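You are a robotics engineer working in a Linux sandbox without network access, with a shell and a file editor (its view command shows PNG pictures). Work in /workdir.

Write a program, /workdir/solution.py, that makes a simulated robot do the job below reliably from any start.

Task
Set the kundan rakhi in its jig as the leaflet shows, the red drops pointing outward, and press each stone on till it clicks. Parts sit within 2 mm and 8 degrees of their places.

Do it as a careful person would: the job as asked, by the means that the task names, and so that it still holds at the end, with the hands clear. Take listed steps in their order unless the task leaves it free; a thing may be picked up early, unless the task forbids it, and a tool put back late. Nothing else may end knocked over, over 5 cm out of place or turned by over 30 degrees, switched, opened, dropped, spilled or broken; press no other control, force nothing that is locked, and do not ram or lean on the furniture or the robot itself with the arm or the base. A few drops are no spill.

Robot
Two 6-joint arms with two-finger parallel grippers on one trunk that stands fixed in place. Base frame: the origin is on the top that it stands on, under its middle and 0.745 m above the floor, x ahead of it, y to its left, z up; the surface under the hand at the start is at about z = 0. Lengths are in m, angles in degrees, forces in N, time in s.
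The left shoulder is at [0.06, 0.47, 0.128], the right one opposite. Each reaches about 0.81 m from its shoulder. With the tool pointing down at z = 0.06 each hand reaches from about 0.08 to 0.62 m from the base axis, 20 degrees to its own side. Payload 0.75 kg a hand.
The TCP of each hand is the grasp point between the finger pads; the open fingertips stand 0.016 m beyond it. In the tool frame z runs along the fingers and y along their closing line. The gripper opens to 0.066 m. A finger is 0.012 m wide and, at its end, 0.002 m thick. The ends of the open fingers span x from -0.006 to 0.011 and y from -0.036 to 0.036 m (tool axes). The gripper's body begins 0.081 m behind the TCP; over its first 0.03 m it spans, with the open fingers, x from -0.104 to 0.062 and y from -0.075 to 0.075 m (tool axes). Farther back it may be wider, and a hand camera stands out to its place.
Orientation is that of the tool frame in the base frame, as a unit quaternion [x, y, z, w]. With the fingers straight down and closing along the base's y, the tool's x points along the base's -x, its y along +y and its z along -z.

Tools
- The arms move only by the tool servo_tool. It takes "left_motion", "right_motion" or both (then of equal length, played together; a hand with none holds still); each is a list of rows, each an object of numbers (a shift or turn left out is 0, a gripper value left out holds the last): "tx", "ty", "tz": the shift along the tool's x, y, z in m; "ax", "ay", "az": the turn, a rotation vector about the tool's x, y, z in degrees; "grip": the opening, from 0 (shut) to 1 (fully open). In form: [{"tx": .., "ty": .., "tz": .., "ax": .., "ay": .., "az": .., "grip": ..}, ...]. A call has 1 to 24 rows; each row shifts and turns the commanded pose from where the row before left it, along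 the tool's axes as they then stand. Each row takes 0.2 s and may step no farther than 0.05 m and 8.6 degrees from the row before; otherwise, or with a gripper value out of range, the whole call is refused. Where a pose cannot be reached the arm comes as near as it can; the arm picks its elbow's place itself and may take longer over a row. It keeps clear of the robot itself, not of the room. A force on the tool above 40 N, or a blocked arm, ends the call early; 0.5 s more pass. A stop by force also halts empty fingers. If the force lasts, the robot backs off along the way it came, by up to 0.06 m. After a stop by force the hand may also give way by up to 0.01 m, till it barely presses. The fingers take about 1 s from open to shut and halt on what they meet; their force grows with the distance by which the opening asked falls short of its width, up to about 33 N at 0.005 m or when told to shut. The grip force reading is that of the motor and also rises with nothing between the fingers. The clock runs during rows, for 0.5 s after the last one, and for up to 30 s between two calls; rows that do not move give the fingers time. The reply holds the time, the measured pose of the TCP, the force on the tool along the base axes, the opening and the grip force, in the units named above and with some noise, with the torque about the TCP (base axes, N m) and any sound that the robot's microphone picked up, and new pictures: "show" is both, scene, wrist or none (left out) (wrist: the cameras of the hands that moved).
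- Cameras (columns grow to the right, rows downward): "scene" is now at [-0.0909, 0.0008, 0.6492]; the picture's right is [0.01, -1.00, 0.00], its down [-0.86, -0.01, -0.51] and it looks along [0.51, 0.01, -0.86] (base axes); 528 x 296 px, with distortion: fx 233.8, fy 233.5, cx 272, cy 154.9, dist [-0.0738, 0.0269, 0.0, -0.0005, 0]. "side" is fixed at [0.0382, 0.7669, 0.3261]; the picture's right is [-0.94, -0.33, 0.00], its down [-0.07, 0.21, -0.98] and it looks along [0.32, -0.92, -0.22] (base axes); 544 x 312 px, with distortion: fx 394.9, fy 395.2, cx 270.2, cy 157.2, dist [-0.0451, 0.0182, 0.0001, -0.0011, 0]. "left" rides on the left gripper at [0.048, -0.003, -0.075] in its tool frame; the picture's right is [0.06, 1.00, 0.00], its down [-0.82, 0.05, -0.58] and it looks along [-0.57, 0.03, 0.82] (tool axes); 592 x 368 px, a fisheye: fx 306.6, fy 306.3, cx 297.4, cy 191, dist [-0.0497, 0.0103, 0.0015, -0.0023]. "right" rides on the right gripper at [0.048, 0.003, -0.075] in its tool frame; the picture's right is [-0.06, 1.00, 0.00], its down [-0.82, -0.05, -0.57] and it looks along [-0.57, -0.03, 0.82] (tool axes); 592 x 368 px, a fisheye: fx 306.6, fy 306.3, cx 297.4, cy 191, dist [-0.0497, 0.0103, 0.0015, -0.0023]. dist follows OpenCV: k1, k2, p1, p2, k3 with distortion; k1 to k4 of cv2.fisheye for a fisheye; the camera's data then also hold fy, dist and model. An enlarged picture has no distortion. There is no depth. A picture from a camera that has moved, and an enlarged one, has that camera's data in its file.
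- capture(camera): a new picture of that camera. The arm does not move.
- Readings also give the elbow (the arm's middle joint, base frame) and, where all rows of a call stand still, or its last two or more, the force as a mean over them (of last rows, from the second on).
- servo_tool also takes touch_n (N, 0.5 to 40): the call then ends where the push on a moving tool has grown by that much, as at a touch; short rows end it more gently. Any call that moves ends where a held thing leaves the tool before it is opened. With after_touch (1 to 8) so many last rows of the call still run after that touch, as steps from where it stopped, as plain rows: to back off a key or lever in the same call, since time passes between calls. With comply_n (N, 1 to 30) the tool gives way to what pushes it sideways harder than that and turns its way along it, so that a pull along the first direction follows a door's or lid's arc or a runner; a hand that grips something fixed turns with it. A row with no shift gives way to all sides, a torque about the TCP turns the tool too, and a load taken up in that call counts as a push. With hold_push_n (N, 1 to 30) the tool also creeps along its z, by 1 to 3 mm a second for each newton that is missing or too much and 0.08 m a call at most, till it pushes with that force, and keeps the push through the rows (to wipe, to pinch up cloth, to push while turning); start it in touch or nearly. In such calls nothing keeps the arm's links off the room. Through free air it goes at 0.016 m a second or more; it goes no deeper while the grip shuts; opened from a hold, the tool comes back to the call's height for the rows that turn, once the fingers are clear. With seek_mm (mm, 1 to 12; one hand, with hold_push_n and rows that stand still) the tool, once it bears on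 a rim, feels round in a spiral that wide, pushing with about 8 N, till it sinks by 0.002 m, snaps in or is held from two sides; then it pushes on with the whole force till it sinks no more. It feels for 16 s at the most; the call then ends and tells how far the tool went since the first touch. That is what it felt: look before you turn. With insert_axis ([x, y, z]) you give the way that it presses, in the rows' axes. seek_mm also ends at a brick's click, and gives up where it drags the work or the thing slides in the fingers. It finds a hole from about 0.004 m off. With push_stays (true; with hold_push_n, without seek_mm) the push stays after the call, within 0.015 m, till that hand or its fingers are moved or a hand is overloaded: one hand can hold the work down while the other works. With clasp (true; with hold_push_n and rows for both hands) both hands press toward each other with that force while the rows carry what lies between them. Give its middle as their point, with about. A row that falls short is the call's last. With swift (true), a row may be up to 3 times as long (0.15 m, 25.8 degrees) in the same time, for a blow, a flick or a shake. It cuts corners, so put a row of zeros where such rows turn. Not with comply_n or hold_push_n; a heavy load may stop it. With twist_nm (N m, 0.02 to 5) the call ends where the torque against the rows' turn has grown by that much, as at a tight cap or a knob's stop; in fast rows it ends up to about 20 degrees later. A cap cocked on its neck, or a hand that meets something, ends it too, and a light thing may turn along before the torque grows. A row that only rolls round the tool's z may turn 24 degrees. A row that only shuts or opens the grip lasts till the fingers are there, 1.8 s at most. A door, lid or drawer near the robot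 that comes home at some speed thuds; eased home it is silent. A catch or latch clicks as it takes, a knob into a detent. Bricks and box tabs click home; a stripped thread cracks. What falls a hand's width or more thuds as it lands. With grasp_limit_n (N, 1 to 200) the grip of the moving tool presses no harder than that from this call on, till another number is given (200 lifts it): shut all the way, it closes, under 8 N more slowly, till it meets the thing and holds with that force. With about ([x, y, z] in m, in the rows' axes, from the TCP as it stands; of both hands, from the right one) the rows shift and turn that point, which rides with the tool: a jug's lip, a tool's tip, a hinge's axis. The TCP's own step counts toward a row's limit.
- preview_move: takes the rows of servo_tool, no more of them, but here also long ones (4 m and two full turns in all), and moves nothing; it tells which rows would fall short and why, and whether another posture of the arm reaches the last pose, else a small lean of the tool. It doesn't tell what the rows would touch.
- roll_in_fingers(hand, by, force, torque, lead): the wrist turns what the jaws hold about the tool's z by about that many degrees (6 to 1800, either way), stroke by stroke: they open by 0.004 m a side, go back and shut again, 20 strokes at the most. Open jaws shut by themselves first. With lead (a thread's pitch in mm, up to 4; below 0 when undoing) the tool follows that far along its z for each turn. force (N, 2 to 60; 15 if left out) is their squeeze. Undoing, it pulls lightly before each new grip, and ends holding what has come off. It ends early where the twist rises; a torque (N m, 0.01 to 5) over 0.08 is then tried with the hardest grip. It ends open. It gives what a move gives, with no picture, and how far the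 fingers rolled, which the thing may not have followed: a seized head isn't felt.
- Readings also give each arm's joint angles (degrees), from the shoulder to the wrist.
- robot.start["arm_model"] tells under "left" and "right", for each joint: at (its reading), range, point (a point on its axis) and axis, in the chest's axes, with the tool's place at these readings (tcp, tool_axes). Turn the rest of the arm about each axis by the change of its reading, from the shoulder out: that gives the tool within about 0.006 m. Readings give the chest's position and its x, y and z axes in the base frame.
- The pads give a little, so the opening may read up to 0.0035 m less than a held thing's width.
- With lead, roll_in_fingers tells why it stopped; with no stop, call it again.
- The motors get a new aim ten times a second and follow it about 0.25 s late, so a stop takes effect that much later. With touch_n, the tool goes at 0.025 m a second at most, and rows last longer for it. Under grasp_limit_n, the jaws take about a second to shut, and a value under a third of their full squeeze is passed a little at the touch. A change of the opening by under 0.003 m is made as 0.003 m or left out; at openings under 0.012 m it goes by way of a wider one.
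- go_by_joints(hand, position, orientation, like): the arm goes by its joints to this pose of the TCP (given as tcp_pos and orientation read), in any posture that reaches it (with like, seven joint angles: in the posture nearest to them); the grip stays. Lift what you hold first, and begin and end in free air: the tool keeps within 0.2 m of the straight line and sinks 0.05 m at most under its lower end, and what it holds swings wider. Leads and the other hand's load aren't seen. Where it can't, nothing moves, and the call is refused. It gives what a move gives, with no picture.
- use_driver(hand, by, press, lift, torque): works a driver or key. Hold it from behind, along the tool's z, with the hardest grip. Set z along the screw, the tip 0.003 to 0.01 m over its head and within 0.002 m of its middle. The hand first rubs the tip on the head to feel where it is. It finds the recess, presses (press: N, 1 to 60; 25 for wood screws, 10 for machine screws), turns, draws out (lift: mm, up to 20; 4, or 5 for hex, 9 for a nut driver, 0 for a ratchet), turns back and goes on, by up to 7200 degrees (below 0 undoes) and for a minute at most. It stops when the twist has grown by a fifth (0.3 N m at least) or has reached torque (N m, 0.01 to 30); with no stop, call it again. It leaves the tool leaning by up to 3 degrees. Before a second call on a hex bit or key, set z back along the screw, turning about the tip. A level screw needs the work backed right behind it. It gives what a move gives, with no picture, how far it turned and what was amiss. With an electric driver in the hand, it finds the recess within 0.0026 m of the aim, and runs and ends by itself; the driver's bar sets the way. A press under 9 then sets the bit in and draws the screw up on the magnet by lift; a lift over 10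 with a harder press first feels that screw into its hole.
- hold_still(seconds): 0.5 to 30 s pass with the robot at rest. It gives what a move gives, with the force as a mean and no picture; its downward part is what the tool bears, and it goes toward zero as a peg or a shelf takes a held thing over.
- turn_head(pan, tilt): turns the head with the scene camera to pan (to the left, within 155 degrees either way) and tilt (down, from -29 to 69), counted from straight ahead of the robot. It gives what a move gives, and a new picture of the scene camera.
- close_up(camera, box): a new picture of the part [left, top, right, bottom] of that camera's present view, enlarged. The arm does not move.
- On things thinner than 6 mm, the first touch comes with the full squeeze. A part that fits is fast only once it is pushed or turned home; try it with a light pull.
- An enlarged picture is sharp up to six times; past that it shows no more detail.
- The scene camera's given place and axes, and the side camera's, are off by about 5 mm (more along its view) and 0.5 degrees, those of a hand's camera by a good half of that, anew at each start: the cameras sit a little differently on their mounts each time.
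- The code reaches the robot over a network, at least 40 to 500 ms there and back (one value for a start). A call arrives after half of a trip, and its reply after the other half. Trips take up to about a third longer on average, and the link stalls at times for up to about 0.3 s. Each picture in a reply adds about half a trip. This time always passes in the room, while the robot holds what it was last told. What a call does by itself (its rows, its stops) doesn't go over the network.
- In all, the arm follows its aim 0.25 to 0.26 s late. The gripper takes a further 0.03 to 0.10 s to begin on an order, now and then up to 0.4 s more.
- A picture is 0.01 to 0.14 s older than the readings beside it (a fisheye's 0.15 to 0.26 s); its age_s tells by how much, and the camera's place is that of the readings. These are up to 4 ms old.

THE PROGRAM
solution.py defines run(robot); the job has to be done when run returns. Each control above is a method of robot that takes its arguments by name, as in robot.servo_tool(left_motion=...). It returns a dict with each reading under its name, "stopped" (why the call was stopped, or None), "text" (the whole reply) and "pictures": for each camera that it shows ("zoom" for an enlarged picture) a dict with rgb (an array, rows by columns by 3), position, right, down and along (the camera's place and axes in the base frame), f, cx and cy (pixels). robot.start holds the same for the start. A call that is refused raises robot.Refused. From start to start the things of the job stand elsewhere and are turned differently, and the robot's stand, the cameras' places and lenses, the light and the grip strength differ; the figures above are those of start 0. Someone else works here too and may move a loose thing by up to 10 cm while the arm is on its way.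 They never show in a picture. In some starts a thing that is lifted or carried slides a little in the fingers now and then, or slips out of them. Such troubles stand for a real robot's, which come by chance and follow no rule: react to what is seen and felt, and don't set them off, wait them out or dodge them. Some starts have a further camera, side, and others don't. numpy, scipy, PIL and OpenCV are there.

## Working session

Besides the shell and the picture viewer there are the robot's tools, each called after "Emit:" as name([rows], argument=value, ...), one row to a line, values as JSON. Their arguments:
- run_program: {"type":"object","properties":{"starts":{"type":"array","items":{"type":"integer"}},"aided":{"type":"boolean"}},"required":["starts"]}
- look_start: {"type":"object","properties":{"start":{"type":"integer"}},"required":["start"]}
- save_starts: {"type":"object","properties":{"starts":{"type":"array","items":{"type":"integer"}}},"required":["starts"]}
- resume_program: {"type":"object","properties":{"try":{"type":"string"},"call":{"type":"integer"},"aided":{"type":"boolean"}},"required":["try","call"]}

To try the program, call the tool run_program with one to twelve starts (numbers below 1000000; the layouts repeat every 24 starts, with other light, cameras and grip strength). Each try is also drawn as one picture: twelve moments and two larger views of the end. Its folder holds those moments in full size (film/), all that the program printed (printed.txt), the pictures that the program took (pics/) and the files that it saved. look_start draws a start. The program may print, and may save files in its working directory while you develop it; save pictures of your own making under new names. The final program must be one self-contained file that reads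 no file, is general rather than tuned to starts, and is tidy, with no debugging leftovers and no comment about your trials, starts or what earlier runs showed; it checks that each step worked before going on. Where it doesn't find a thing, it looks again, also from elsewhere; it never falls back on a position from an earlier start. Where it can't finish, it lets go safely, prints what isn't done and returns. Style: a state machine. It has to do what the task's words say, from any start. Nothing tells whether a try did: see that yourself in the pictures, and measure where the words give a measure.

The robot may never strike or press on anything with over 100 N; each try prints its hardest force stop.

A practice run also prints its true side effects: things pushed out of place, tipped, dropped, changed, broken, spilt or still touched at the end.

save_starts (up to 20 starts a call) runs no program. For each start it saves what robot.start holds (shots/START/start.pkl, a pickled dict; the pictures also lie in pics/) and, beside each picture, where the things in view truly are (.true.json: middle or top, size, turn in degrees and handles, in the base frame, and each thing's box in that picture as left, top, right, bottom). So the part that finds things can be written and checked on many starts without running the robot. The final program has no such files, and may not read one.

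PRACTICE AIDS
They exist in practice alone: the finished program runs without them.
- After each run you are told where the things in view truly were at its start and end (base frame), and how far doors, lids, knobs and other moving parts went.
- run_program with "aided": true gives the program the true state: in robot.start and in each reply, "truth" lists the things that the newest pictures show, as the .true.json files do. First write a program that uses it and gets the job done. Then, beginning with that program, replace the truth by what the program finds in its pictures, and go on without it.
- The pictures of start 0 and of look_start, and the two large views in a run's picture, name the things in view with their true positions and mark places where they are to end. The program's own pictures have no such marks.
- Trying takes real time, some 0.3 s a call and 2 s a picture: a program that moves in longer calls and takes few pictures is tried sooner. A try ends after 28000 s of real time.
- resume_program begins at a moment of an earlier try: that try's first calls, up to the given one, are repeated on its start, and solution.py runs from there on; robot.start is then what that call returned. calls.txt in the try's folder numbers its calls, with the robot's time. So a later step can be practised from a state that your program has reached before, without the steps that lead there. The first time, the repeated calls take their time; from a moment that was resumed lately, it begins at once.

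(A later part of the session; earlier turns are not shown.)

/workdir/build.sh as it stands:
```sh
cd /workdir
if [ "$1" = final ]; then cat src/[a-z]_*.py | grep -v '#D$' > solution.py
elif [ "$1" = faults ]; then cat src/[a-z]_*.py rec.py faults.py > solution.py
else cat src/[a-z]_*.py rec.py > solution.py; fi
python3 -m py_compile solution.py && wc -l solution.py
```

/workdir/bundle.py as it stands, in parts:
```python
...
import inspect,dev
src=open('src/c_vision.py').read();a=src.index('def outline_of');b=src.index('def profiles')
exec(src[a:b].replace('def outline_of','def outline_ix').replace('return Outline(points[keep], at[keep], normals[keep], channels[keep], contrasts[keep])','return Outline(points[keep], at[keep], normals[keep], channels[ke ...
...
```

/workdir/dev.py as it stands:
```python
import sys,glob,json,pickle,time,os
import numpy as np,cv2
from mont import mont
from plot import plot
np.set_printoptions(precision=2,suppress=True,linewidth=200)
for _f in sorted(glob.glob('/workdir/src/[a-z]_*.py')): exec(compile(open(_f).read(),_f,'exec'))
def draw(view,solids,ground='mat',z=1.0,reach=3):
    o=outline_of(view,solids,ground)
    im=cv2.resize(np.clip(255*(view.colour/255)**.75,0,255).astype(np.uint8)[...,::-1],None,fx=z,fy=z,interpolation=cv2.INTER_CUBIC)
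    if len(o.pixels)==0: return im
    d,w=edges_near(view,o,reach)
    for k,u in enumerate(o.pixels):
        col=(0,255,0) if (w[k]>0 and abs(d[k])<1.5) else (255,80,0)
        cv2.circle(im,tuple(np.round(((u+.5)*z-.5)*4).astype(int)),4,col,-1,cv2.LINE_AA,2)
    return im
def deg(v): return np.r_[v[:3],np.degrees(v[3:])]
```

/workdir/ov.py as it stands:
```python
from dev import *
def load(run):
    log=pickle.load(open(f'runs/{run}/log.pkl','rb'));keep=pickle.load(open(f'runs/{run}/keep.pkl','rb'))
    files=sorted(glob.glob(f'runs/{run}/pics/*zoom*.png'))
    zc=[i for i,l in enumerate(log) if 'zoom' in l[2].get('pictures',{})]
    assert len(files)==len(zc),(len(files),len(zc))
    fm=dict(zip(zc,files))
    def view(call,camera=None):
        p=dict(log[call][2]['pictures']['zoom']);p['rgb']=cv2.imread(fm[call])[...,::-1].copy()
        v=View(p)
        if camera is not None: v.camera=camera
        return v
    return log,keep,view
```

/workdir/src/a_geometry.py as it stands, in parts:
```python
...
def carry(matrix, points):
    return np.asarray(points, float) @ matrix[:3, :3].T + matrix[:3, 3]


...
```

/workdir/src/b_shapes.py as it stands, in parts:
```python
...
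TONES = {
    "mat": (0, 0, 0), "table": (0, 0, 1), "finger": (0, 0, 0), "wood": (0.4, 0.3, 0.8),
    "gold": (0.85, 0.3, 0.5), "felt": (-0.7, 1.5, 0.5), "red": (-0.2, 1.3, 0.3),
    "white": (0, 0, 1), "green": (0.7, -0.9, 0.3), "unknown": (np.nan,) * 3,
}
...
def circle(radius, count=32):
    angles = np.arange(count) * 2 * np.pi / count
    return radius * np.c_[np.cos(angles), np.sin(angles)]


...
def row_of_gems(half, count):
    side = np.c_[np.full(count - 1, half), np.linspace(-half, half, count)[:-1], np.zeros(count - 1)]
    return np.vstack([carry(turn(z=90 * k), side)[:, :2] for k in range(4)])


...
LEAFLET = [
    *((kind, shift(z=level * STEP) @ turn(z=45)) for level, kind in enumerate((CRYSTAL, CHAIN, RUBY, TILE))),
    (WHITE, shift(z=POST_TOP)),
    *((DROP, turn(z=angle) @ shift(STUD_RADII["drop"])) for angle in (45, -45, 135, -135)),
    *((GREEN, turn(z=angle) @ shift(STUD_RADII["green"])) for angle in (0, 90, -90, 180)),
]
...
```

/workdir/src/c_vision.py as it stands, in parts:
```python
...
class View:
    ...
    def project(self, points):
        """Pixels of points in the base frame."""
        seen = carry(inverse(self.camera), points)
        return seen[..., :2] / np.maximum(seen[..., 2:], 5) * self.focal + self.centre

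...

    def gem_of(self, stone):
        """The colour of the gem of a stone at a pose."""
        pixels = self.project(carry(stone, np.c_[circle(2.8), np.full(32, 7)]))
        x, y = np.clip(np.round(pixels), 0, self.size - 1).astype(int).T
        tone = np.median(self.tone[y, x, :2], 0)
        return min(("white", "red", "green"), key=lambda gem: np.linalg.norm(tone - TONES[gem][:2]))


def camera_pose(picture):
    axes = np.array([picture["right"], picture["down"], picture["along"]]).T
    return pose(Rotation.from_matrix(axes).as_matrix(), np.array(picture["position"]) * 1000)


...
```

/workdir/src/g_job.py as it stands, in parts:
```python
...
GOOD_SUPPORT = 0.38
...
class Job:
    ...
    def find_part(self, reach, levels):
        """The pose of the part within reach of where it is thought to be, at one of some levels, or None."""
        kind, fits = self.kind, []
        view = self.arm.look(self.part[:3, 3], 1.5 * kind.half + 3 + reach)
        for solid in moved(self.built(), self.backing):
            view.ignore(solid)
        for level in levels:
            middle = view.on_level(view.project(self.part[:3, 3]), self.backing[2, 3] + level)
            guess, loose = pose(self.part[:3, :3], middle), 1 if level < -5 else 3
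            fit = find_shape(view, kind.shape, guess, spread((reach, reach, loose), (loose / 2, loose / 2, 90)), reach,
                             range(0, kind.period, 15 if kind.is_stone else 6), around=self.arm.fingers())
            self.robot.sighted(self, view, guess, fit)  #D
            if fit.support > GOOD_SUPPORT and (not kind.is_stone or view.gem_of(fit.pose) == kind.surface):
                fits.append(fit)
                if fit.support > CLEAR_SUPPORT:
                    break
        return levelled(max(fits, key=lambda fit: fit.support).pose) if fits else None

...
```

View /workdir/pics/v1.png

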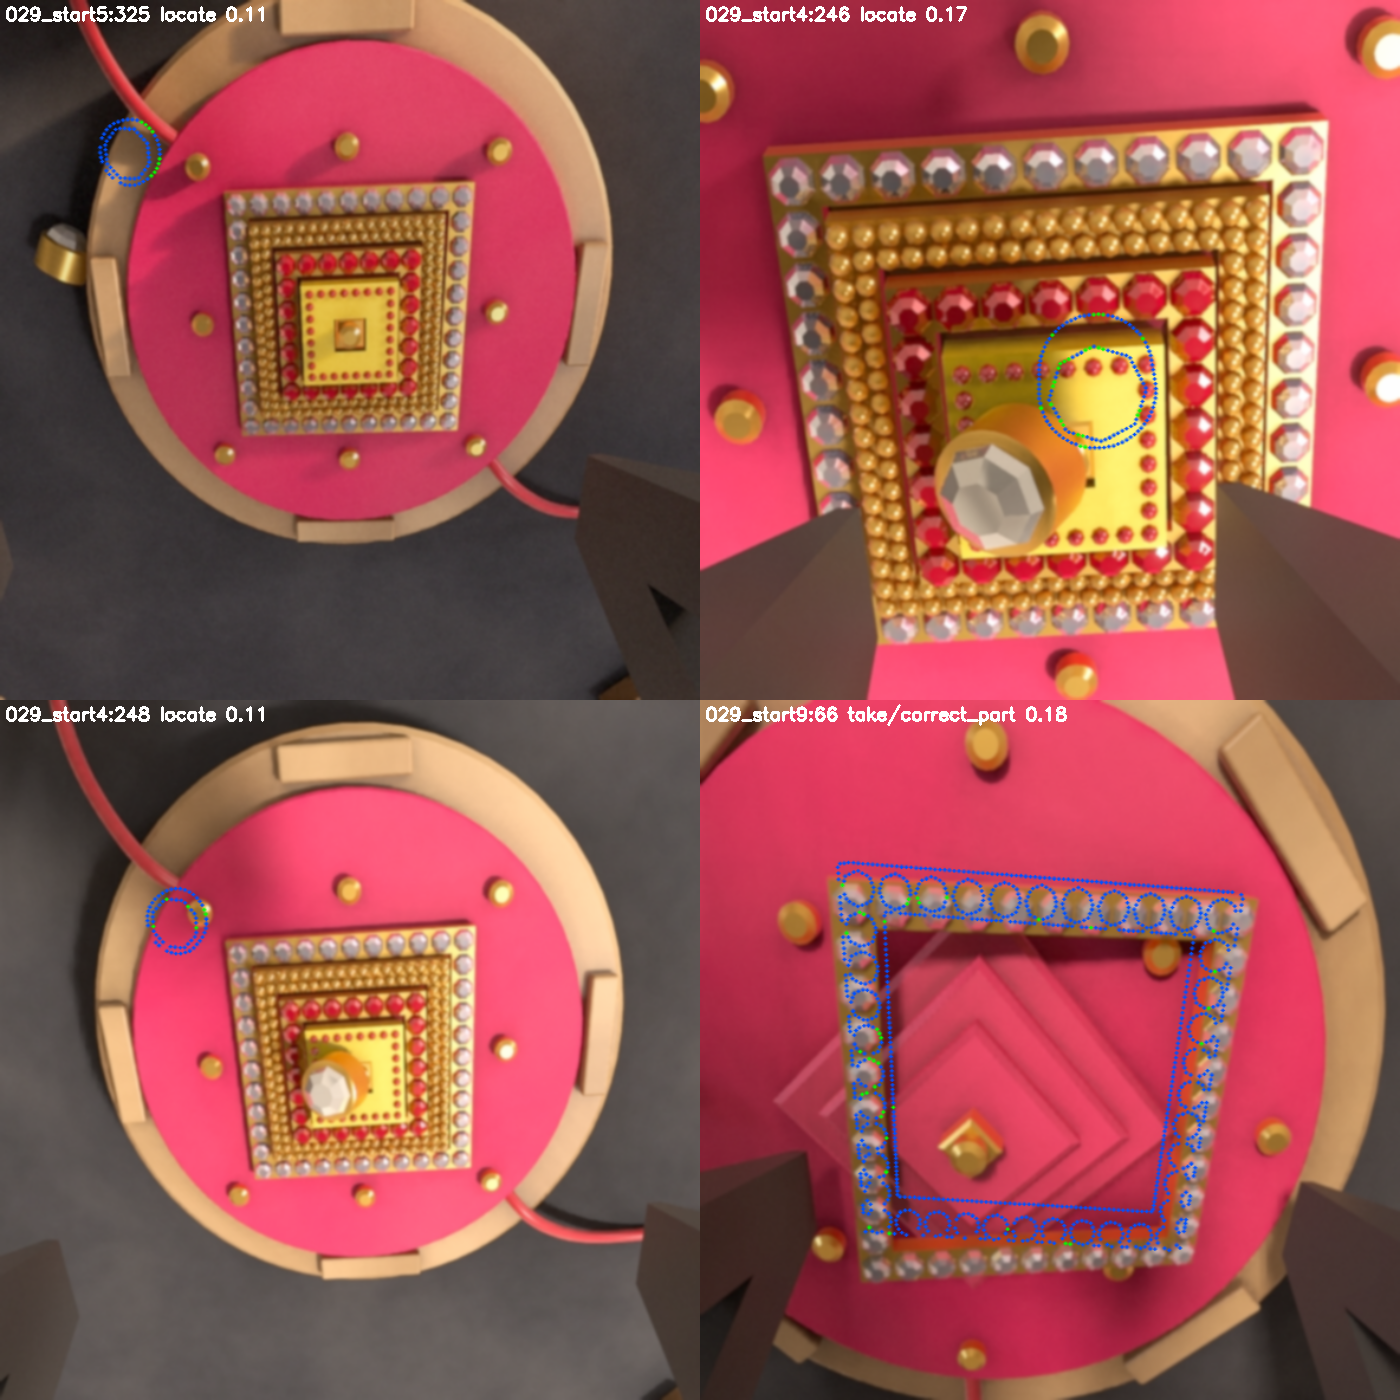

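```bash
cd /workdir && cat > t11.py <<'EOF'
from ov import *
import sys
def tones_at(v,pts):
    x,y=np.clip(np.round(v.project(pts)),0,v.size-1).astype(int).T
    return v.tone[y,x,:2]
def hollow(v,kind,P):
    band=tones_at(v,carry(P,np.c_[row_of_gems(0.88*kind.half,16),np.full(60,3.5)]))
    hole=np.median(tones_at(v,carry(P,np.c_[circle(0.15*kind.half),np.full(32,3)])),0)
    return np.median(np.linalg.norm(band-hole,axis=1)), np.median(np.linalg.norm(band-np.median(band,0),axis=1))
res={}
for run in sys.argv[1:]:
    try: log,keep,view=load(run)
    except Exception: continue
    for k in keep:
        if k['tag']=='locate' and k['step']<4 and k['support']>.38:
            kind=LEAFLET[k['step']][0]
            h=hollow(view(k['call'],k['camera']),kind,k['pose'])
            if run.startswith('029'): print(run,k['call'],kind.name,'%.2f'%k['support'],np.round(h,2))
            else: res.setdefault(kind.name,[]).append((k['support'],*h))
for n,r in res.items():
    r=np.array(r);print(n);print(np.sort(r[:,0]));print(np.sort(r[:,1]));print(np.sort(r[:,2]))
EOF
python3 t11.py $(ls runs | grep -E '^0(1[4-9]|2[0-8])_') 029_start0 029_start4 029_start5
```

```text
029_start0 39 crystal border 0.70 [0.37 0.11]
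029_start0 70 ball chain border 0.65 [0.52 0.12]
029_start0 70 ball chain border 0.62 [0.47 0.07]
029_start0 102 ball chain border 0.38 [0.04 0.03]
029_start0 108 ball chain border 0.51 [0.02 0.02]
029_start0 112 ball chain border 0.45 [0.02 0.02]
029_start0 117 ball chain border 0.44 [0.1  0.06]
029_start0 124 ball chain border 0.49 [0.04 0.04]
029_start0 129 ball chain border 0.54 [0.03 0.03]
029_start0 214 ball chain border 0.48 [0.02 0.01]
029_start0 218 ball chain border 0.40 [0.02 0.01]
029_start4 39 crystal border 0.59 [0.24 0.1 ]
029_start4 75 ball chain border 0.61 [0.7  0.18]
029_start4 75 ball chain border 0.74 [0.22 0.23]
029_start4 103 ball chain border 0.48 [1.07 0.46]
029_start4 103 ball chain border 0.60 [1.18 0.11]
029_start4 103 ball chain border 0.63 [1.18 0.11]
029_start4 103 ball chain border 0.62 [1.19 0.11]
029_start4 103 ball chain border 0.60 [1.19 0.11]
029_start4 107 ball chain border 0.45 [1.07 0.42]
029_start4 107 ball chain border 0.38 [1.02 0.49]
029_start4 113 ball chain border 0.62 [1.3  0.16]
029_start4 113 ball chain border 0.69 [1.26 0.12]
029_start4 155 ruby border 0.66 [0.98 0.38]
029_start4 195 centre tile 0.84 [0.32 0.35]
029_start5 39 crystal border 0.83 [0.37 0.12]
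029_start5 65 crystal border 0.39 [0.66 0.52]
029_start5 65 crystal border 0.82 [1.06 0.14]
029_start5 98 ball chain border 0.85 [0.51 0.19]
029_start5 126 ruby border 0.87 [1.41 0.38]
029_start5 148 ruby border 0.82 [1.71 0.33]
029_start5 162 ruby border 0.40 [0.99 0.45]
029_start5 162 ruby border 0.67 [1.21 0.25]
029_start5 180 ruby border 0.60 [1.66 0.43]
029_start5 180 ruby border 0.41 [1.43 0.36]
029_start5 180 ruby border 0.57 [1.66 0.46]
029_start5 180 ruby border 0.62 [1.44 0.4 ]
029_start5 180 ruby border 0.65 [1.32 0.41]
029_start5 223 centre tile 0.98 [0.9  0.53]
029_start5 246 centre tile 0.89 [1.1  0.16]
crystal border
[0.38 0.39 0.4  0.41 0.42 0.42 0.42 0.42 0.43 0.43 0.44 0.44 0.44 0.44 0.45 0.46 0.46 0.46 0.46 0.47 0.47 0.47 0.47 0.47 0.48 0.48 0.48 0.49 0.5  0.5  0.51 0.51 0.58 0.62 0.64 0.66 0.67 0.7  0.71
 0.71 0.72 0.82 0.83 0.83 0.88 0.88]
[0.17 0.17 0.17 0.18 0.18 0.19 0.19 0.19 0.2  0.2  0.2  0.2  0.2  0.2  0.2  0.2  0.21 0.21 0.22 0.22 0.23 0.23 0.24 0.25 0.25 0.25 0.26 0.26 0.27 0.29 0.29 0.3  0.34 0.35 0.35 0.36 0.37 0.37 0.37
 0.38 0.38 0.38 0.4  0.41 0.43 0.43]
[0.06 0.07 0.07 0.07 0.07 0.08 0.08 0.08 0.08 0.08 0.08 0.09 0.09 0.09 0.09 0.09 0.09 0.09 0.09 0.09 0.09 0.09 0.09 0.09 0.09 0.1  0.1  0.1  0.11 0.11 0.12 0.12 0.12 0.12 0.12 0.13 0.13 0.13 0.13
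 0.13 0.14 0.14 0.14 0.15 0.15 0.18]
ball chain border
[0.39 0.39 0.39 0.4  0.4  0.41 0.41 0.41 0.41 0.41 0.42 0.43 0.44 0.47 0.48 0.53 0.53 0.54 0.54 0.54 0.54 0.55 0.55 0.55 0.56 0.56 0.56 0.56 0.56 0.57 0.57 0.57 0.57 0.57 0.58 0.58 0.58 0.58 0.58
 0.59 0.59 0.59 0.59 0.59 0.59 0.59 0.59 0.6  0.6  0.6  0.6  0.6  0.6  0.6  0.61 0.61 0.61 0.61 0.61 0.62 0.62 0.63 0.64 0.66 0.66 0.68 0.7  0.7  0.76 0.76 0.77 0.79 0.81 0.81 0.82 0.84 0.85 0.89]
[0.3  0.35 0.36 0.36 0.38 0.39 0.41 0.41 0.41 0.41 0.42 0.43 0.43 0.43 0.43 0.44 0.44 0.44 0.45 0.45 0.46 0.46 0.46 0.47 0.47 0.48 0.48 0.49 0.49 0.5  0.5  0.51 0.52 0.52 0.53 0.54 0.54 0.54 0.54
 0.54 0.55 0.55 0.55 0.55 0.55 0.55 0.55 0.56 0.57 0.57 0.59 0.59 0.6  0.61 0.67 0.71 0.73 0.8  0.81 0.82 0.83 0.83 0.83 0.85 0.88 0.89 0.9  0.93 0.95 0.97 1.01 1.02 1.02 1.03 1.07 1.2  1.31 1.35]
[0.08 0.08 0.09 0.09 0.09 0.1  0.1  0.1  0.1  0.1  0.1  0.1  0.1  0.1  0.1  0.1  0.1  0.1  0.1  0.1  0.1  0.1  0.11 0.11 0.11 0.11 0.11 0.11 0.11 0.11 0.11 0.11 0.11 0.11 0.11 0.12 0.12 0.12 0.12
 0.12 0.12 0.12 0.12 0.12 0.12 0.12 0.12 0.13 0.13 0.13 0.13 0.13 0.14 0.14 0.14 0.14 0.14 0.15 0.15 0.15 0.15 0.15 0.15 0.17 0.17 0.17 0.17 0.18 0.19 0.19 0.21 0.21 0.24 0.25 0.32 0.33 0.39 0.51]
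ruby border
[0.7  0.74 0.75 0.77 0.77 0.8  0.81 0.81 0.82 0.82 0.82 0.84 0.85 0.9 ]
[0.98 1.02 1.06 1.11 1.12 1.12 1.16 1.17 1.38 1.54 1.55 1.6  1.63 1.69]
[0.19 0.25 0.29 0.31 0.32 0.34 0.34 0.35 0.39 0.39 0.42 0.44 0.47 0.58]
centre tile
[0.8  0.8  0.82 0.88 0.89 0.9  0.91 0.92 0.93 0.94 0.94 0.94 0.95 0.98]
[0.39 0.44 0.45 0.46 0.5  0.5  0.56 0.62 0.66 0.66 0.69 0.71 0.72 0.82]
[0.35 0.35 0.37 0.4  0.42 0.42 0.42 0.44 0.45 0.47 0.49 0.51 0.52 0.54]
```

```bash
cd /workdir && python3 - <<'EOF'
p='src/c_vision.py';s=open(p).read()
old=s[s.index("    def gem_of(self, stone):"):s.index("def camera_pose")]
new='''    def hues_on(self, place, outline, height):
        pixels = self.project(carry(place, np.c_[outline, np.full(len(outline), height)]))
        x, y = np.clip(np.round(pixels), 0, self.size - 1).astype(int).T
        return self.tone[y, x, :2]

    def has_colours(self, kind, place):
        """Tells a stone from those of other colours, and a border from its bare stand, which has its outline."""
        if kind.is_stone:
            hue = np.median(self.hues_on(place, circle(2.8), 7), 0)
            return kind.surface == min(("white", "red", "green"), key=lambda gem: np.linalg.norm(hue - TONES[gem][:2]))
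        in_hole = np.median(self.hues_on(place, circle(0.15 * kind.half), 3), 0)
        return np.median(np.hypot(*(self.hues_on(place, row_of_gems(0.88 * kind.half, 16), 3.5) - in_hole).T)) > 0.14


'''
open(p,'w').write(s.replace(old,new))
p='src/g_job.py';s=open(p).read()
s=s.replace("if fit.support > GOOD_SUPPORT and (not kind.is_stone or view.gem_of(fit.pose) == kind.surface):","if fit.support > GOOD_SUPPORT and view.has_colours(kind, fit.pose):")
open(p,'w').write(s)
EOF
sh build.sh
```

```text
1450 solution.py
```

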